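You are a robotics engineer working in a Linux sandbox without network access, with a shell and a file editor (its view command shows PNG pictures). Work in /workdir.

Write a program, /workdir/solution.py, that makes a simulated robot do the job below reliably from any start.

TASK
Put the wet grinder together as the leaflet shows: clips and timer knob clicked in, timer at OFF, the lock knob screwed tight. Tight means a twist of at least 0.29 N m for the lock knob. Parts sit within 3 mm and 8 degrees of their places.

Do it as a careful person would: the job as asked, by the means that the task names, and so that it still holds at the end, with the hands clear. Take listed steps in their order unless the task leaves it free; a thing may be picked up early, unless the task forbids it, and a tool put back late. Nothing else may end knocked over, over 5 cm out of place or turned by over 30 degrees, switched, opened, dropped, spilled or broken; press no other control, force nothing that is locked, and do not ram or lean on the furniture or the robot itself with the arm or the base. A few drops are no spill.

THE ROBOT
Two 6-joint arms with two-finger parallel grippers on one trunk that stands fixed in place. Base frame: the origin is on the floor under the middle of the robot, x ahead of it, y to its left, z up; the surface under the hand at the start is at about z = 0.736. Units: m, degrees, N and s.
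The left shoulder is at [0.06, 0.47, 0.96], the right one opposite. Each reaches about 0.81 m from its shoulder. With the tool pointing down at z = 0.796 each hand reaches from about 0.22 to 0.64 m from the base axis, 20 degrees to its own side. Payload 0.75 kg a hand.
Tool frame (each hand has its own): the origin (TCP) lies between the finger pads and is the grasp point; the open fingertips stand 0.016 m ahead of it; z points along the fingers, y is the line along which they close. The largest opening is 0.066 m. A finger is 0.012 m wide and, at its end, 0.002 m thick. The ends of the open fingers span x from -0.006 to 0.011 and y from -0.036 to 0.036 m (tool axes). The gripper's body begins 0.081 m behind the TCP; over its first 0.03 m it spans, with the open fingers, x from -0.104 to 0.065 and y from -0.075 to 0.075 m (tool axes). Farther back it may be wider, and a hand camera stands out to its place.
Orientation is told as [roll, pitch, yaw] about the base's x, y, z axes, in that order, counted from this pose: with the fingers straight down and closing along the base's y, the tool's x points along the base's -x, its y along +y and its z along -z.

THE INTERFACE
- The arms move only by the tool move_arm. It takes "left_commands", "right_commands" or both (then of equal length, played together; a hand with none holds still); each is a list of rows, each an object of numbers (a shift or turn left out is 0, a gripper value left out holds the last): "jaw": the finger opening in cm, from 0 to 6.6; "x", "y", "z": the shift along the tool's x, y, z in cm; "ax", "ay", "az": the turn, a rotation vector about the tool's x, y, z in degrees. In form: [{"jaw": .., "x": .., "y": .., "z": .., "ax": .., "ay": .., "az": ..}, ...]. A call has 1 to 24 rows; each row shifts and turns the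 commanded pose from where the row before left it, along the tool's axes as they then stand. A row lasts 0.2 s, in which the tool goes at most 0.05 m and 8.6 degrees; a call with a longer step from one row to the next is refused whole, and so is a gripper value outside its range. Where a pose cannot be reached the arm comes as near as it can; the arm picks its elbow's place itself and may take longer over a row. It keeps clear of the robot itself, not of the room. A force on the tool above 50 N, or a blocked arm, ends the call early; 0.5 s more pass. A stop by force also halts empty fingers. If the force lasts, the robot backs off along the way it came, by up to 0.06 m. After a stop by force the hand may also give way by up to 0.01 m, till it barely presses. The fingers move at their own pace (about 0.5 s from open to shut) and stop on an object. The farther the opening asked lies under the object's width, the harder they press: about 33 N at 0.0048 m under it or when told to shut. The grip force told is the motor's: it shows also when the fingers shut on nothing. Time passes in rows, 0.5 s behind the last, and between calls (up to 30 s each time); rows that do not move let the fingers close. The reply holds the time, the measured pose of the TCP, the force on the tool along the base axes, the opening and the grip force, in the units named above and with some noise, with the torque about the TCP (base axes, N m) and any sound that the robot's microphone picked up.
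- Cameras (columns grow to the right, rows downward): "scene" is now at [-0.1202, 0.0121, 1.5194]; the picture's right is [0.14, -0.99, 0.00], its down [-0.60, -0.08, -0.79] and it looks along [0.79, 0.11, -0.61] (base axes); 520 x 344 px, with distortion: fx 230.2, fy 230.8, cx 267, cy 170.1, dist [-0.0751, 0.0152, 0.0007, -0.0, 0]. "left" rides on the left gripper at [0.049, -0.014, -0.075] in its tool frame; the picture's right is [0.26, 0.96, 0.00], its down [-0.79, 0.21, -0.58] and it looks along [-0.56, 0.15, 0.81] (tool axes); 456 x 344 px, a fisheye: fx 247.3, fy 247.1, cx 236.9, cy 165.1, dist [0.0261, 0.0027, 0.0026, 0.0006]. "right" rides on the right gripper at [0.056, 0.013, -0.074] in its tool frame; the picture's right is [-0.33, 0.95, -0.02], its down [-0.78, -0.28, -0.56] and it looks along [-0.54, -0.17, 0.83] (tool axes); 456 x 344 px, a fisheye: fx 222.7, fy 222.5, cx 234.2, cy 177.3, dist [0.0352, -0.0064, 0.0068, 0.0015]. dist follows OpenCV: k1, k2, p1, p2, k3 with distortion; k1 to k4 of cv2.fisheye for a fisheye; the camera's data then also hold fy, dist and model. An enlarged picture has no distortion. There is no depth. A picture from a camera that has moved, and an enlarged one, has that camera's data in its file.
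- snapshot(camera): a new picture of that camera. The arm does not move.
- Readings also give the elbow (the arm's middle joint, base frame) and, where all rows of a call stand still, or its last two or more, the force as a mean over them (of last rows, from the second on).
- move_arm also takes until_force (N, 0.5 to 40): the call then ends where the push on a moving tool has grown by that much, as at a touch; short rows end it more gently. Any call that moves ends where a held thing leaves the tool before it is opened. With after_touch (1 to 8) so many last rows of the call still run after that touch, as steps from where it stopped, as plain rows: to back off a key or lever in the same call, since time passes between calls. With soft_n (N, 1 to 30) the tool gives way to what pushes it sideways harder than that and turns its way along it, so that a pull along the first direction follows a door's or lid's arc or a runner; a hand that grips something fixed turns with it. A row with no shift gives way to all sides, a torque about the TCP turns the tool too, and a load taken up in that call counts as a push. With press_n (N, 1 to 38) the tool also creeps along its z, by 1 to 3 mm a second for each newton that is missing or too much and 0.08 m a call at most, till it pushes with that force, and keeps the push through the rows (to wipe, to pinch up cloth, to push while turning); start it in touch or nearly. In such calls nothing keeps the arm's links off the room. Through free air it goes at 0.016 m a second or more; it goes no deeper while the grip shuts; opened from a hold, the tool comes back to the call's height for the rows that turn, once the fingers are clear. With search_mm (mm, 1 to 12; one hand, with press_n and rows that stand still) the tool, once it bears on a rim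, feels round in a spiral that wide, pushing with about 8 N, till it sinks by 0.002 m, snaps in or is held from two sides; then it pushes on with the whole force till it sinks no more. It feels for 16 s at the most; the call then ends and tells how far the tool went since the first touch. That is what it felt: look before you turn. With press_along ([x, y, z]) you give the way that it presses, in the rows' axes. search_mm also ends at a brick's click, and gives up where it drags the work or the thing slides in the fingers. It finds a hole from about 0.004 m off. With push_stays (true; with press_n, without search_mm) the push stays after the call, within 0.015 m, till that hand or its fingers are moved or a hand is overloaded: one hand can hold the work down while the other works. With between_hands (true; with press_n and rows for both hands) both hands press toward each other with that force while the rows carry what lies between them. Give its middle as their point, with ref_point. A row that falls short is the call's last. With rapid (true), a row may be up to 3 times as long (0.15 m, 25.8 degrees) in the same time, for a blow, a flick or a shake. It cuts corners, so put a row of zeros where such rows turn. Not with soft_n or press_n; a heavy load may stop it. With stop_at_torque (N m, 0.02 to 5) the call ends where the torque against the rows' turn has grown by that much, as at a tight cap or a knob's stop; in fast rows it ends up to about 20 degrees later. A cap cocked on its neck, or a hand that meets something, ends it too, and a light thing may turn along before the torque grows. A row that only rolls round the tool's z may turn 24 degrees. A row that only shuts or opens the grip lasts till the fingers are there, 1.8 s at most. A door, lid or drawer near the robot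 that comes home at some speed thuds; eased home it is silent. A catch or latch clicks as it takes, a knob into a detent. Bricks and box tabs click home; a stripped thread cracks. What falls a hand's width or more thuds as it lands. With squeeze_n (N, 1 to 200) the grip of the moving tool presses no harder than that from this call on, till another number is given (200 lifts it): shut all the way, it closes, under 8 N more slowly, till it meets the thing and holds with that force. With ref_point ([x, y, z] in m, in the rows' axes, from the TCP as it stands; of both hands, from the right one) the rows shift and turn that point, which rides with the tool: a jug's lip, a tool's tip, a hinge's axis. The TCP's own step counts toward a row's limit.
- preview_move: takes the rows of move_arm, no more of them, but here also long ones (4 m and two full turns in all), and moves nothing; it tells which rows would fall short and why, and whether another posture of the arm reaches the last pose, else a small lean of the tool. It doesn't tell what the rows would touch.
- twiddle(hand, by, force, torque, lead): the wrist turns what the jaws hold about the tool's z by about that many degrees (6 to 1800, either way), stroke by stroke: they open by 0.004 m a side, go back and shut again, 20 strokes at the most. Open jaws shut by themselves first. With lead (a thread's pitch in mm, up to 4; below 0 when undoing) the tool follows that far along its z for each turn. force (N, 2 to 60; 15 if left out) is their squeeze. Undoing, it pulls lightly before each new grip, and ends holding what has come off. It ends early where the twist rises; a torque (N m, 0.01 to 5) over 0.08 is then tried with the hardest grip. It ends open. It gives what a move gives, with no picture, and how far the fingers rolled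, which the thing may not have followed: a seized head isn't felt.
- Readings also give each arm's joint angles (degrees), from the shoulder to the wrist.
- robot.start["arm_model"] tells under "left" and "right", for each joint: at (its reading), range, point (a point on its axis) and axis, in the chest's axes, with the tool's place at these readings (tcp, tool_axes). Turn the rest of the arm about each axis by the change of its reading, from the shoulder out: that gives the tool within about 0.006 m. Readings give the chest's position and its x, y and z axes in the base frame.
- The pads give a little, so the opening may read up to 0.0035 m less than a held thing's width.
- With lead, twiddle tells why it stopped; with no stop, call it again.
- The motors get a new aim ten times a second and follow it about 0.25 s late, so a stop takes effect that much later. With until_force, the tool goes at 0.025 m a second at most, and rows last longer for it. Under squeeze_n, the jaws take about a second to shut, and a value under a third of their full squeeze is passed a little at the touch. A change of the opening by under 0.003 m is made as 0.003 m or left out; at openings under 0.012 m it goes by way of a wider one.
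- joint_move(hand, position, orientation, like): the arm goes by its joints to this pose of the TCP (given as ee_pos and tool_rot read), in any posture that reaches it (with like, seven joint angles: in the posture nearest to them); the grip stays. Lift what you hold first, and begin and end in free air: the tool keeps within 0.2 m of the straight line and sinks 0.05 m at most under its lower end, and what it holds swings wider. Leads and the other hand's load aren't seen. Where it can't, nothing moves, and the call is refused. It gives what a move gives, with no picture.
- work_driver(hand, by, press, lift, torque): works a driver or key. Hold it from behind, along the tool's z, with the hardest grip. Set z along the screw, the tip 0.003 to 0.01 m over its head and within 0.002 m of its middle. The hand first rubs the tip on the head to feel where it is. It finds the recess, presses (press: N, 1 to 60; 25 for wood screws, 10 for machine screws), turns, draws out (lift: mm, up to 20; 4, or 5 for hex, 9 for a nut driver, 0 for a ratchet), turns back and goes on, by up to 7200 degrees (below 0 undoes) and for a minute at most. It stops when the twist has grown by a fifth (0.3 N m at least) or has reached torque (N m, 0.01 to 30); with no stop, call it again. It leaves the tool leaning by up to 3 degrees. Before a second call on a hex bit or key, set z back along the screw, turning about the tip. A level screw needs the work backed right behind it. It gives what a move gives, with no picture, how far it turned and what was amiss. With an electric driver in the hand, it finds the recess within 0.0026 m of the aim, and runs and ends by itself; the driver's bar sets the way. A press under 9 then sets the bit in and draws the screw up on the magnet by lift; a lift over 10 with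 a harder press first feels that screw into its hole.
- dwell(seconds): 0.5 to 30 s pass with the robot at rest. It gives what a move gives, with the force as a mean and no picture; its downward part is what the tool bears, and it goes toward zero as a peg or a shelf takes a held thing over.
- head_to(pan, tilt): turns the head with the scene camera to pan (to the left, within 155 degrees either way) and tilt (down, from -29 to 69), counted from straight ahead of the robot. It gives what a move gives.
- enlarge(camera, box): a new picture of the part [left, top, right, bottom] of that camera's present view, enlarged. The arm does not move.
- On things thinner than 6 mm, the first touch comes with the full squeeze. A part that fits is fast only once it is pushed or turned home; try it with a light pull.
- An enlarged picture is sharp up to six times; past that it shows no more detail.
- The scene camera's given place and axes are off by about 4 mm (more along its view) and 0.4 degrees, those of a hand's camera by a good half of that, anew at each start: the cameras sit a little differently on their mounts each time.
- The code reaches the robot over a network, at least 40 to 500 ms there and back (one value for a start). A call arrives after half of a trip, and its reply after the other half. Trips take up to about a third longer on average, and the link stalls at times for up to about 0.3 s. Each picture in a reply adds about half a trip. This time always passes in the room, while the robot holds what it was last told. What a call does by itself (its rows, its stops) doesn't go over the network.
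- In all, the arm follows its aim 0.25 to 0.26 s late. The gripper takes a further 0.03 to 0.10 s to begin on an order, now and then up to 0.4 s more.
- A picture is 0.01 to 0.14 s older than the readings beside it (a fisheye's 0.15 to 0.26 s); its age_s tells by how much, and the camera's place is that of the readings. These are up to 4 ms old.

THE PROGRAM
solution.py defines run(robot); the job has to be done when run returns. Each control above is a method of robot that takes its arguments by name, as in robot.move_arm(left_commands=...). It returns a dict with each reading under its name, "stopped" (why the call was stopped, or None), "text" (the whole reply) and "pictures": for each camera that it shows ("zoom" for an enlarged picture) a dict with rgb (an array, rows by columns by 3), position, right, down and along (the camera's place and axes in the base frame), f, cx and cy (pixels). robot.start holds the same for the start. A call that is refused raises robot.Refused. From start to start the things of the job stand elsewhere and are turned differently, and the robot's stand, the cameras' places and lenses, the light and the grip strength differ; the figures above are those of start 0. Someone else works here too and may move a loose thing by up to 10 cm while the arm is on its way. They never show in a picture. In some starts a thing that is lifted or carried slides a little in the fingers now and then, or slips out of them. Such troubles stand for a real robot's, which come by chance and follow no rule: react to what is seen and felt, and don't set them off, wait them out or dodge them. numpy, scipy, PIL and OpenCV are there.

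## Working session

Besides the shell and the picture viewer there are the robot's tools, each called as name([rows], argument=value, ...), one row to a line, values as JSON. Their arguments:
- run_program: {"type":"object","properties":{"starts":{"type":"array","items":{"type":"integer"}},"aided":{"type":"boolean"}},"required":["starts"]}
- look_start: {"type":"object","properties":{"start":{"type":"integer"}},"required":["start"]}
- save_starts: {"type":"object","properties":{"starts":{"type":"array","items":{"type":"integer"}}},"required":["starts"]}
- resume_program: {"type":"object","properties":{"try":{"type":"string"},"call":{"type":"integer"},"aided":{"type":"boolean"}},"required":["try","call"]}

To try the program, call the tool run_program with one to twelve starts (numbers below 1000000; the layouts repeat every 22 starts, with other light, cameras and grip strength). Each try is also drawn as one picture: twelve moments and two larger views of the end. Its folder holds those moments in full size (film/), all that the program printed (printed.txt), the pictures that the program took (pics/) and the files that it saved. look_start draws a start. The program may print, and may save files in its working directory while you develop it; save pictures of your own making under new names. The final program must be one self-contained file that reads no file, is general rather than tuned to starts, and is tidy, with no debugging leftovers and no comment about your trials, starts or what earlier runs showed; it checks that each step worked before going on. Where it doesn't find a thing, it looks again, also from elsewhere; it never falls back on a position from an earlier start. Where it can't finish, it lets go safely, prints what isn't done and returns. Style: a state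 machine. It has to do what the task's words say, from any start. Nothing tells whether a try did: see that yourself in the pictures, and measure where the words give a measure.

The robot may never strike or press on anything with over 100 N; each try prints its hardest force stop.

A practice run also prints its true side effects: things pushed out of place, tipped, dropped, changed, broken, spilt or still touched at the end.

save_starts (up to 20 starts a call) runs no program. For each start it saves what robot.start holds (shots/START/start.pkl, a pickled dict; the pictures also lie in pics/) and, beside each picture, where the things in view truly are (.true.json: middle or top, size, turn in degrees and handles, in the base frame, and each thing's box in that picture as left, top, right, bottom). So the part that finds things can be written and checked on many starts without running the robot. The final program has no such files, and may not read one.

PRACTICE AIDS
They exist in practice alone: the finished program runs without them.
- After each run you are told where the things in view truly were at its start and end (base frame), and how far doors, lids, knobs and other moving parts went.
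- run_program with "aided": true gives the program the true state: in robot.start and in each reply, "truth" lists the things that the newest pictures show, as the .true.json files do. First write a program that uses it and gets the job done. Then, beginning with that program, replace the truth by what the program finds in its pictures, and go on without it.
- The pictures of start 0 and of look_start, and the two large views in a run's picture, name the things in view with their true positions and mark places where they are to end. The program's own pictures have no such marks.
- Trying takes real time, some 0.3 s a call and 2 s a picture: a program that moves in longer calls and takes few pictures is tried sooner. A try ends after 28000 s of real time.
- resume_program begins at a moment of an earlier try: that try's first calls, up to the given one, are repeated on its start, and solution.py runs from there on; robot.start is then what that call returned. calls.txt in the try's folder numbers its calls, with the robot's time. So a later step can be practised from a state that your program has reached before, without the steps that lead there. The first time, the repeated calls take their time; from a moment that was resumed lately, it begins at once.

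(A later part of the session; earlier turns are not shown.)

```bash
cd /workdir && ls && wc -l src/* && ls runs | tail -15 && cat src/70_job.py
```

```text
dev
pics
runs
shots
solution.py
src
start0
tools
   286 src/10_geometry.py
   199 src/20_models.py
   387 src/30_vision.py
   302 src/40_arm.py
   396 src/50_scene.py
   449 src/60_planner.py
   663 src/70_job.py
  2682 total
051_start26
052_start26
053_start26
054_start26
055_start26
056_start12
056_start13
056_start14
056_start15
056_start16
057_start17
057_start18
057_start19
057_start20
057_start21


# ---------------------------------------------------------------- the job

PATIENCE = 10  # setbacks allowed for one part
TIGHT = 0.29  # N m: the twist that the lock knob needs
FULL_SQUEEZE = 200


def note(*words):
    pass


class Job:
    """A state machine: each state is a method that does one step, checks it and returns the next state."""

    def __init__(self, robot):
        self.robot = robot
        self.belief = Belief()
        self.arms = [Arm(robot, side, self.belief) for side in ("left", "right")]
        self.scene = Scene(robot, self.belief, self.arms)
        self.planner = Planner(self.scene)
        self.todo = self.scene.parts[1:]
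        self.stage = self.survey  # the state from which the work is taken up again after a setback
        self.arm = self.plan = None
        self.bearing = None  # the pose of the hand that was chosen for setting the held part down
        self.spin = 0.0  # the turn that the cradle or the lock knob is to get
        self.setbacks = self.rounds = self.presses = self.pulls = self.retries = 0

    @property
    def part(self):
        return self.todo[0]

    def run(self, state=None):
        state = state or self.survey
        while state and self.setbacks < PATIENCE + 7:
            try:
                state = self.step(state)
            except (Trouble, self.robot.Refused) as trouble:
                print(trouble)
                self.setbacks += 1
                state = self.recover if self.setbacks < PATIENCE + 4 else self.give_up
        print("Not put on: " + ", ".join(part.name for part in self.todo) if self.todo else "The grinder is put together.")

    def step(self, state):
        return state()

    # moves and looks that several states use

    @staticmethod
    def home(arm):
        return tool_pose((0.25, arm.sign * 0.44, 1.08), 0, 0)

    def nearer(self, point):
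        return self.arms[int(point[1] < self.scene.base.at[1])]

    def use(self, arm):
        """Only one arm is over the table at a time."""
        if self.arm not in (None, arm):
            self.travel(self.home(self.arm), lift=HOVER)
            self.arm.jump(self.arm.joints(self.home(self.arm)))
        self.arm = arm

    def travel(self, goal, jaw=None, lift=0.0):
        way = self.planner.route(self.arm, goal, self.arm.width if jaw is None else jaw, lift)
        self.arm.follow(np.vstack([way, way[-1:]]), jaw=jaw, jaw_row=len(way) // 2)

    def rise(self, by=HOVER, **how):
        self.arm.slide(self.arm.above(self.arm.hand.world, by), **how)

    def look(self, *lead, view=None):
        """Looks from the working hand; tells whether the first of the given parts is where it was expected."""
        amiss = self.scene.look(self.arm, lead, view)
        return not any((self.scene.base if part.done else part) in amiss for part in lead[:1])

    def peer(self, target, distance, turn=0, tilt=5, spin=0):
        """Turns the working hand's camera on a place; tells whether the arm could."""
        arm, camera = self.arm, self.arm.camera.T
        R = tool_pose(target, heading_of(target - arm.root[:3, 3]) + turn * DEG, tilt * DEG)[:3, :3] @ rot_z(spin * DEG)
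        goal = arm.leaned(pose(target - R @ (camera[:3, 3] + distance * camera[:3, 2]), R), 35 * DEG)
        free = leeway(arm.joints(goal)) > 0 and crowding(arm, goal, WIDEST, self.scene.obstacles()) == 0
        if free:
            self.travel(goal, jaw=WIDEST)
        return free

    def miss(self, goal):
        """Where the fingertips are against where a pose would have them."""
        return apply(self.arm.hand.world, FINGERTIP) - apply(goal, FINGERTIP)

    def settle(self, goal, tolerance=1.3 * MM, tries=3):
        for _ in range(tries):
            aim = self.arm.spared(goal)
            turn = np.linalg.norm(difference(aim, self.arm.hand.world)[3:])
            if np.linalg.norm(self.miss(aim) * [1, 1, 0.5]) < tolerance and turn < DEG:
                return
            self.correct(aim)

    def correct(self, goal):
        self.travel(goal) if self.arm.load > LIGHT or self.arm.q[2] < 44 * DEG else self.arm.slide(goal)

    def jolt(self):
        """After a touch, the base may have slid, and the cradle turned if the hand is near it."""
        self.belief.loosen(self.scene.base, spread((1, 1, 0), (0, 0, 0.4)))
        if self.scene.cradle.done and np.linalg.norm((self.arm.hand.at - self.scene.base.at) * FLAT) < 0.095:
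            self.belief.loosen(self.scene.cradle, spread((0.3, 0.3, 0), (0.3, 0.3, 5)))

    def close_on(self, plan, squeeze=FULL_SQUEEZE, gap=PICK_GAP):
        """Comes down on a part from above, after a last look, and shuts the fingers on it."""
        self.use(plan.arm)
        arm, part = plan.arm, plan.part
        clear = apply(part.world, part.cloud())[:, 2].max() + 12 * MM - apply(plan.hand, FINGERTIP)[2]
        for height in sorted({max(clear, HOVER), np.clip(clear, HOVER, 50 * MM)}, reverse=True):
            self.travel(plan.over(height), jaw=plan.width + gap)
            if not self.scene.inspect(arm, part):
                part.lose()
                raise Trouble(f"the {part.name} is not where it was")
            if (np.abs(difference(part.world @ plan.grip, plan.hand)) > spread(30, (8, 8, 25))).any():
                raise Trouble(f"the {part.name} lies another way")
        self.settle(plan.over(HOVER), 4 * MM, 1)
        arm.slide(plan.over(0.5 * MM))
        self.grasp(plan, squeeze)

    def grasp(self, plan, squeeze):
        arm, part, goal = plan.arm, plan.part, plan.over(0)
        threaded = part.name == "lock knob" and part.seated()
        tolerance = (2.5 if threaded else 1.5) * MM
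        self.settle(goal, tolerance, 2)
        note("at grip", self.miss(goal) / MM)
        if np.linalg.norm(self.miss(goal)) < 3 * tolerance:
            arm.set_jaw(0, squeeze_n=squeeze)
            note("width", arm.width / MM, plan.width / MM)
            if -5 * MM < arm.width - plan.width < (1.5 + 0.3 * self.setbacks) * MM:
                return
            part.lose()
        raise Trouble(f"the fingers did not get hold of the {part.name}")

    def check_held(self):
        if abs(self.arm.width - self.plan.width) > 6 * MM:
            self.arm.held, self.stage = None, self.choose
            self.part.lose()
            raise Trouble(f"the {self.part.name} has slipped out of the fingers")

    def look_at_held(self):
        """Sees where the grinder stands and how the part lies in the fingers; tells whether that could be made out."""
        arm, part, scene = self.arm, self.part, self.scene
        self.check_held()
        eye, lead = scene.eyes[arm], (part, part.seat.parent)
        view = eye.whole()
        self.belief.loosen(arm.grip, spread((1.2, 0.2, 1.2), (1, 1 if part.name == "clip" else 4, 1)))
        amiss = scene.look(arm, lead, view)
        if part in amiss:
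            self.belief.loosen(arm.grip, spread((5, 0.3, 5), (4, 15, 4)))
        if scene.base in amiss:
            scene.check_base()
        if part in amiss or scene.base in amiss:
            amiss = scene.look(arm, lead, view)
        if part.name == "clip" and part not in amiss:
            self.belief.loosen(arm.grip, spread((0.5, 0.1, 0.5), (0.3, 2, 0.3)))
            self.look(part, view=eye.close_up(part.middle, 0.035))
        return part not in amiss

    def destination(self):
        """Where the held part is to go, a little aside after a failed try."""
        return shifted(self.part.goal, 0.9 * MM * rot_z(2.4 * self.setbacks)[0] * (self.setbacks > 1))

    def placing(self, where):
        """The hand's pose, with the least turn from the chosen one, that brings the held part to a pose."""
        poses = where @ self.part.sized(self.part.kind.alike) @ self.arm.hand.seen_from(self.part)
        return self.arm.leaned(poses[np.argmax((poses[:, :3, :3] * self.bearing[:3, :3]).sum((1, 2)))], 33 * DEG)

    def let_go(self, place):
        """Leaves the held part at a place and looks whether it stays there."""
        arm, part = self.arm, self.part
        play, proud = (1.5, part.kind.proud) if place is part.seat else (20, 0)
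        offset = np.clip(part.offset(place), -spread((play, play, 0), (0, 0, 180)), spread((play, play, proud), (0, 0, 180)))
        doubt = spread((1.5, 0.5, 0.7), 1) if part.name == "clip" and proud else spread((1.5, 1.5, 0.2 + proud / 5), (0.5, 0.5, 2))
        self.belief.put(part, place.parent, nudged(place.T, offset), doubt)
        if part.mass < HEAVY:
            arm.relax()
        arm.held, self.stage = None, self.choose
        arm.follow(arm.q[None], jaw=self.plan.width + RELEASE_GAP, free=False)
        self.jolt()
        for _ in range(2):
            self.rise()
            if self.scene.inspect(arm, part, place.parent):
                return
        part.lose()

    def lower(self, goal, room, step):
        """Lowers the held part to a pose; tells whether it got there.

        Where it catches, a weighty part is wiggled, and a light one is raised and tried a little aside.
        """
        arm, aim = self.arm, goal
        for attempt in range(3 if arm.load > LIGHT else 7):
            height = self.miss(goal)[2]
            if attempt and arm.load > LIGHT:
                aim = shifted(aim, -0.6 * np.clip(self.miss(goal) * FLAT, -3 * MM, 3 * MM))
                touching, radius = shifted(aim, (height - MM) * UP), 1.2 * MM * attempt
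                arm.push(np.array([arm.joints(arm.swayed(touching, radius * way)) for way in Round.spokes(1, 0.8)]), -UP)
            elif attempt:
                aim = shifted(goal, 1.5 * MM * rot_z(2.4 * attempt)[0])
                arm.push(arm.line(shifted(aim, (height + 5 * MM) * UP), 3 * MM), 0)
            arm.push(arm.line(shifted(aim, -2 * MM * UP), step), -2 * UP)
            note("insert", attempt, self.miss(goal) / MM, arm.force)
            if self.miss(goal)[2] < room:
                return True
        return False

    def snug(self, goal):
        """Draws a clip in its slot toward its stone, since farther out it would topple into the drum."""
        arm, inward = self.arm, -self.part.seat.world[:3, 0]
        for force in (1, 3, 5):
            if not arm.snapped and self.miss(goal) @ inward < 0.6 * MM:
                arm.push(arm.line(shifted(goal, (1.3 * inward - UP) * MM), MM), force * inward - 1.5 * UP)
                note("snug", force, self.miss(goal) @ inward / MM, self.miss(goal) / MM, arm.force)

    def skew(self):
        """How far the cradle is turned from where the leaflet shows it."""
        return self.scene.cradle.offset(self.scene.cradle.seat)[5]

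    def swing(self, start, angle):
        """Postures that take the hand from a pose round the shaft."""
        hub = self.scene.base.point(SHAFT_TIP * MM * UP)
        shares = eased(int(abs(angle) / (7 * DEG)) + 3)
        return np.array([self.arm.joints(about(hub, rot_z(share * angle)) @ start) for share in shares])

    def touch(self, goal):
        """Brings the shut fingertips down onto what they meet in a pose."""
        over = self.arm.above(goal, 10 * MM)
        self.travel(over, jaw=0)
        self.settle(over)
        self.arm.push(self.arm.line(shifted(goal, -5 * MM * UP), 5 * MM), -4 * UP)

    def press(self, goal, most=46):
        """Presses down harder and harder till something snaps."""
        arm, before = self.arm, 4
        for force in (force for force in (14, 21, 27, 32, 37, 42, 46) if force <= most):
            q = arm.joints(shifted(goal, self.miss(goal)[2] * UP))
            q[1:3] = arm.q[1:3]
            arm.push(np.array([q, q]), np.outer([(before + force) / 2, force], -UP))
            note("press", force, self.miss(goal) / MM, arm.force)
            before = force
            strained = arm.aim is None or np.linalg.norm(arm.force) > 44 and not self.scene.helper
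            if arm.snapped or strained or np.linalg.norm(self.miss(goal)) > 9 * MM:
                break
        self.part.fast = arm.snapped
        arm.relax()

    def dismiss_helper(self):
        helper = self.scene.helper
        if helper:
            self.use(helper)
            self.scene.helper = None
            helper.relax()
            self.rise(jaw=0.04, jaw_row=2, free=False)
            self.jolt()
            self.look(self.scene.cradle)

    # states: getting ready

    def survey(self):
        for arm in self.arms:
            self.scene.calibrate_camera(arm)
            arm.jump(arm.joints(self.home(arm)))
        self.scene.survey()
        self.planner.uneven = [stone.at for stone in self.scene.named("stone")]
        return self.calibrate

    def calibrate(self):
        """Learns how each hand truly stands against its readings from looks at the things on the table."""
        scene, self.stage = self.scene, self.calibrate
        for arm in self.arms:
            self.use(arm)
            near = np.mean([p.at for p in scene.known(scene.base) if arm.sign * p.at[1] > 0] or [scene.sides[arm]], axis=0)
            top = scene.base.point(BASE_TOP * MM * UP) if scene.base.found else scene.sides[arm] * [1, 0, 1.1]
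            for view in ((near, 0.33, 0, -10), (near, 0.3, 50, 20, 70), (near, 0.3, -50, 20, -70), (top, 0.32, 0, 10)):
                if self.peer(*view):
                    self.look()
        return self.pull_base if scene.base.found else self.finish

    def pull_base(self):
        """Draws the base by its shaft toward the table's edge, where the hands can reach down into the drum."""
        base, self.stage = self.scene.base, self.pull_base
        shift = self.planner.base_shift(0.012 * (self.pulls > 0)) if self.pulls < 6 else None
        plan = shift is not None and self.planner.pulling(shift, self.arm)
        if not plan:
            self.setbacks, self.stage = 0, self.choose
            return self.choose
        self.pulls += 1
        self.close_on(plan, gap=2 * PICK_GAP)
        arm, before = self.arm, base.at
        self.tow(plan, shift)
        arm.set_jaw(plan.width + 2 * PICK_GAP)
        self.jolt()
        arm.slide(shifted(arm.hand.world, 0.02 * UP - 0.07 * arm.hand.world[:3, 2]), 25 * MM)
        if not self.look(base):
            raise Trouble("the base has not followed the hand")
        self.pulls += 3 * (np.linalg.norm(base.at - before) < 10 * MM)
        return self.pull_base

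    def tow(self, plan, shift):
        """Draws the base step by step; where it lags behind, harder and with a little lift."""
        arm, base, reach, extra = self.arm, self.scene.base, 25 * MM, np.zeros(3)
        for k in range(7):
            step = shift * min(1, reach / np.linalg.norm(shift))
< truncated lines 340-382 >
...80 - tilt_of(plan.hand) / DEG, plan.stopover is not None, plan.spin / DEG)
        return self.turn_cradle if plan.spin else self.pick

    def look_round(self):
        """Looks from the head, with the hands out of the way, for all that is missing."""
        scene = self.scene
        self.use(None)
        scene.check_base()
        scene.search(scene.head, scene.overview(), scene.parts)
        return self.choose

    def find(self):
        """Looks for the missing part, first from the head and then from the hands."""
        scene, part = self.scene, self.part
        self.look_round()
        for k, target in enumerate(scene.hiding_places(part)):
            if part.found:
                break
            self.use(self.nearer(target))
            if self.peer(target, 0.32, 40 * ((k + self.setbacks) % 3 - 1), 10):
                view = scene.eyes[self.arm].whole()
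                self.look(view=view)
                scene.search(scene.eyes[self.arm], view, [part])
        if not part.found:
            raise Trouble(f"the {part.name} is not to be seen")
        return self.choose

    def examine(self):
        """Takes closer looks at a part that seems to lie where no hand can take it well."""
        part = self.part
        self.use(self.nearer(part.at))
        seen = [self.scene.inspect(self.arm, part) for turn in (-40, 40) if self.peer(part.at, 0.22, turn, 15)]
        if self.setbacks % 2 or not all(seen):
            part.lose()
        raise Trouble(f"no good hold brings the {part.name} to its place")

    def turn_cradle(self):
        """Turns the cradle by its hub."""
        cradle = self.scene.cradle
        plan = self.planner.stroke(cradle, self.spin, self.arm)
        note("stroke", plan.arm.side, self.spin / DEG, plan.spin / DEG, 180 - tilt_of(plan.hand) / DEG)
        self.close_on(plan)
        arm = self.arm
        before = arm.hand.world
        arm.push(self.swing(plan.over(0), plan.spin + np.sign(plan.spin) * DEG), 0)
        cradle.T = cradle.T @ pose(R=rot_z(yaw_of(arm.hand.world @ inverse(before))))
        arm.set_jaw(plan.width + PICK_GAP)
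        self.rise()
        self.jolt()
        self.look(cradle)
        note("turned", self.skew() / DEG)
        return self.choose

    def pick(self):
        plan, part = self.plan, self.part
        self.planner.failed.append(plan)
        self.close_on(plan)
        self.planner.failed.remove(plan)
        arm = self.arm
        planned = part.seen_from(arm.hand) @ plan.grip
        slid = pose((apply(planned, FINGERTIP) - FINGERTIP) * [1, 0, 1], rot_y(difference(planned, np.eye(4))[4]))
        self.belief.put(arm.grip, arm.hand, pose(FINGERTIP), spread((1, 0.4, 1), 1.5))
        self.belief.put(part, arm.grip, slid @ pose(-FINGERTIP) @ inverse(plan.grip), spread(0, 0))
        arm.held, arm.spent, arm.snapped = part, part.name == "stone", False
        too_far = part.name == "cover" and not part.handled and arm.q[1] > FAR_OUT + 5 * DEG
        part.handled, part.fast, part.lost_at_seat, part.last_seen = True, False, False, []
        plan.hand, self.presses, self.retries, self.stage = arm.hand.world, 0, 0, self.carry
        if too_far:
            return self.draw_near
        self.rise(free=arm.load < LIGHT)
        self.check_held()
        return self.carry

    def draw_near(self):
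        """Draws a part that is too far out for the shoulder to lift it nearer, where it is taken anew."""
        table = self.scene.table
        self.arm.trace(self.planner.skimming(self.arm), free=False)
        self.let_go(Frame(self.part.seen_from(table), table))
        return self.choose

    def carry(self):
        arm, part = self.arm, self.part
        if self.plan.stopover is not None:
            return self.set_aside
        self.bearing = self.planner.placing(arm, part.seat.world, part.entry + 7 * MM)
        if self.bearing is None:
            return self.put_back
        if part.name == "lock knob":
            _, self.bearing, self.spin = self.planner.arc(arm, self.bearing, part.seat.at, -np.pi)
        goal = arm.above(self.bearing, self.planner.rise(part))
        self.travel(arm.leaning(arm.tip(goal), 1.5 * DEG * arm.load) @ goal)
        return self.align

    def set_aside(self):
        """Lays the part down where it can be taken in a better hold or by the other hand."""
        arm, scene, where = self.arm, self.scene, self.plan.stopover
        self.bearing = self.planner.placing(arm, where, HOVER)
        if self.bearing is None:
            return self.put_back
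        self.travel(arm.above(self.bearing, 20 * MM))
        self.look_at_held()
        arm.push(arm.line(shifted(self.placing(where), -1.5 * MM * UP), 6 * MM), -UP)
        support = scene.base if where[2, 3] > scene.base.at[2] + 0.06 else scene.table
        self.let_go(Frame(inverse(support.world) @ where, support))
        return self.choose

    def align(self):
        """Brings the held part exactly over its seat."""
        arm, part, self.stage = self.arm, self.part, self.align
        self.belief.loosen(self.scene.base, spread((0.3, 0.3, 0.1), (0, 0, 0.2)))
        if part.shape.reach > 0.12:
            self.scene.check_base()
        for _ in range(4):
            if not self.look_at_held() or self.planner.placing(arm, part.seat.world, 0) is None:
                return self.put_back
            goal = arm.above(self.placing(self.destination()), part.entry + 7 * MM)
            twist = difference(goal, arm.hand.world)
            note("align", twist / spread(1, 1), difference(self.arm.grip.T, pose(FINGERTIP)) / spread(1, 1))
            if (np.abs(twist) < spread((4, 4, 12), 4.5)).all():
                break
            self.correct(arm.spared(goal))
        self.settle(goal, (1 + 0.5 * arm.load) * MM)
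        return self.start_thread if part.name == "lock knob" else self.insert

    def insert(self):
        """Lowers the part into its seat. One that is well on its way and nearly there may slide the rest by itself."""
        arm, part = self.arm, self.part
        goal, long = self.placing(self.destination()), part.entry > 40 * MM
        short = stop_short(arm, goal, arm.width + RELEASE_GAP, self.scene.obstacles(part), part.kind.slack)[1]
        bites = [bite * MM for bite in ((26, 50) if long else (11,)) if part.entry > 1.8 * bite * MM]
        begun = all(self.lower(arm.above(goal, part.entry - bite), min(0.4 * bite, 14 * MM), 4 * MM) for bite in bites)
        down = begun and self.lower(shifted(goal, short * UP), 4 * MM, (5 + 4 * long) * MM)
        if not (down or begun and self.miss(goal)[2] < min(part.entry - 14 * MM, 0.05 + arm.load)):
            arm.push(arm.line(arm.spared(arm.above(goal, part.entry + 7 * MM)), 6 * MM), 0)
            raise Trouble(f"the {part.name} does not go into its place")
        if part.name == "timer knob":
            self.press(goal)
        elif part.name == "clip":
            self.snug(goal)
        return self.release

    def start_thread(self):
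        """Sets the lock knob on the shaft and gives it a first turn, in which it finds the thread."""
        arm, part = self.arm, self.part
        goal = shifted(self.placing(self.destination()), (part.entry - 3 * MM) * UP)
        arm.push(arm.line(goal, 4 * MM), -4 * UP)
        arm.push(self.swing(goal, self.spin), -3 * UP)
        self.jolt()
        self.look_at_held()
        note("thread", part.offset(part.seat) / spread(1, 1))
        if part.offset(part.seat)[2] > part.entry - 2.2 * MM:
            self.rise(15 * MM)
            raise Trouble("the lock knob does not find the thread")
        return self.release

    def release(self):
        part = self.part
        self.let_go(part.seat)
        part.fast = self.arm.snapped
        note("seated", part.name, part.found, part.offset(part.seat) / spread(1, 1))
        return self.choose

    def click(self):
        """Presses a clip or the timer knob home with the shut fingertips."""
        part = self.part
        if part.fast:
            return self.tick_off
        unsteady = part.name == "clip" and not self.scene.helper
        if unsteady and self.presses:
            return self.steady_cradle
        plan = self.planner.pressing(part, self.arm)
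        if plan.spin:
            self.spin = plan.spin
            return self.turn_cradle
        self.use(plan.arm)
        self.arm.snapped, self.presses = False, self.presses + 1
        if self.scene.helper:
            self.travel(plan.over(HOVER), jaw=0.04)
            self.belief.loosen(part, spread((0.5, 0.5, 3), 1))
            self.look(part, part.seat.parent)
        self.touch(plan.over(0))
        self.press(plan.over(-3 * MM), 32 if unsteady else 46)
        self.rise(jaw=0.04, jaw_row=2, free=False)
        self.jolt()
        self.belief.loosen(part, spread(1, 1))
        if not (self.look(part, part.seat.parent) or part.fast):
            part.lose()
        note("clicked", part.fast, part.found, part.offset(part.seat) / spread(1, 1))
        self.dismiss_helper()
        return self.tick_off if part.fast and part.name == "clip" else self.choose

    def steady_cradle(self):
        """Under a stiff clip the cradle tips, and the axle takes the push. So the other hand holds the far stone down."""
        scene, clip = self.scene, self.part
        stone = max(scene.named("stone"), key=lambda stone: np.linalg.norm(stone.at - clip.at))
        arm = self.nearer(stone.at) if self.presses == 1 else self.arms[self.presses % 2]
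        self.spin = arm.sign * np.pi / 2 - heading_of(stone.at - scene.base.at)
        if abs(self.spin) > 15 * DEG:
            return self.turn_cradle
        self.use(arm)
        self.travel(arm.above(self.planner.steadying(arm, stone), HOVER), jaw=0)
        self.look(scene.cradle)
        self.touch(self.planner.steadying(arm, stone))
        arm.push(np.array([arm.q] * 3), np.outer([12, 21, 29], -UP))
        self.jolt()
        scene.helper, self.arm = arm, None
        return self.click

    def screw(self):
        """Turns the lock knob, stroke by stroke, till it is down on the washer and the twist has risen.

        The fingers act as a slipping clutch: they squeeze only as hard as that twist needs, which spares the thread.
        The last strokes are short, since slipping fingers creep off the knob.
        """
        part, squeeze = self.part, 18 + 4 * self.setbacks
        plan = self.planner.stroke(part, -150 * DEG, self.arm)
        idle = [0.08 + 0.37 * np.sin(tilt_of(plan.hand))]  # twists that the joints' friction alone shows
        arm, end, twist = plan.arm, plan.turned(plan.spin), 0.0
        for stroke in range(int(12 * 2 * np.pi / abs(plan.spin))):
            angle = max(plan.spin, -DEG * (40 if twist > 0.12 else 75 if part.offset(part.seat)[2] < MM else 360))
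            start = end.turned(-angle)
            if stroke:
                back = yaw_of(start.over(0) @ inverse(arm.hand.world))
                arm.follow(self.swing(start.turned(-back).over(0), back))
            (self.grasp if stroke else self.close_on)(start, squeeze)
            arm.push(self.swing(start.over(0), angle), -3 * UP * (stroke < 2))
            twist = arm.torque[2] - np.median(idle)
            if twist > 0.12:
                squeeze = min(1.3 * squeeze, FULL_SQUEEZE)
            else:
                idle.append(arm.torque[2])
            arm.push(np.array([arm.q] * 3), 0, jaw=plan.width + PICK_GAP, jaw_row=1)
            self.jolt()
            self.belief.loosen(part, spread((0, 0, 1), 0))
            if not self.look(part):
                raise Trouble("the lock knob is not on the shaft")
            note("screw", angle / DEG, twist, np.median(idle), squeeze, part.offset(part.seat)[2] / MM)
            if twist > TIGHT * (1.2 if self.setbacks else 1.4) and part.offset(part.seat)[2] < 1.5 * MM:
                return self.tick_off
        raise Trouble("the lock knob does not get tight")

    def tick_off(self):
        part = self.todo.pop(0)
        part.done = True
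        self.belief.put(part, part.seat.parent, nudged(part.seat.T, part.offset(part.seat) * [1, 1, 0, 0, 0, 1]),
                        spread((0.5, 0.5, 0.3), (0.3, 0.3, 1)))
        self.setbacks = self.rounds = self.presses = 0
        if part is self.scene.drum:
            self.scene.named("sleeve")[0].found = False  # easily mistaken, and the drum may have hidden the true one
            return self.look_round
        return self.verify if part is self.scene.parts[-1] else self.choose

    def verify(self):
        """With the hands away, looks whether the loose cover has stayed on."""
        scene, cover = self.scene, self.scene.named("cover")[0]
        self.use(None)
        scene.check_base()
        if scene.in_seat(cover, scene.head):
            return self.finish
        cover.done = False
        cover.lose()
        self.todo.append(cover)
        raise Trouble("the cover has come off")

    # states: after a setback, and at the end

    def recover(self):
        arm = self.arm
        if arm and arm.held:
            self.check_held()
            arm.spent = arm.load > LIGHT
            self.scene.check_base()
            self.jolt()
            self.retries += 1
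            if self.retries in (2, 4) and arm.q[1] > FAR_OUT and self.stage != self.align:
                return self.draw_near
            return self.stage if self.retries < 3 + 2 * arm.load and self.setbacks < PATIENCE else self.put_back
        if arm:
            arm.set_jaw(min(arm.width + RELEASE_GAP, WIDEST))
        self.dismiss_helper()
        self.use(None)
        if self.scene.base.found:
            self.scene.check_base()
        return self.stage

    def put_back(self):
        """Sets the held part down on a free place, or else where it was taken."""
        arm, part, table, self.stage = self.arm, self.part, self.scene.table, self.put_back
        self.planner.failed.append(self.plan)
        self.plan.stopover = self.planner.resting_place(arm)
        if self.plan.stopover is not None:
            return self.set_aside
        self.travel(arm.above(self.plan.hand, 20 * MM))
        arm.push(arm.line(self.plan.hand, 5 * MM), -UP)
        self.let_go(Frame(part.seen_from(table), table))
        return self.choose

    def give_up(self):
        """Lowers what is still held onto whatever is under it and opens the fingers."""
        arm = self.arm
        if arm and arm.held:
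            points, obstacles = apply(arm.held.world, arm.held.cloud()), self.scene.obstacles(arm.held)
            drop = next(z for z in np.arange(0, 1, 2 * MM) if distances(points - z * UP, obstacles, 2 * MM).min() < MM)
            arm.push(arm.line(shifted(arm.hand.world, -drop * UP), 8 * MM), 0)
            arm.held = None
            arm.set_jaw(arm.width + RELEASE_GAP)
        return self.finish

    def finish(self):
        self.dismiss_helper()
        self.use(None)


def run(robot):
    Job(robot).run()
```

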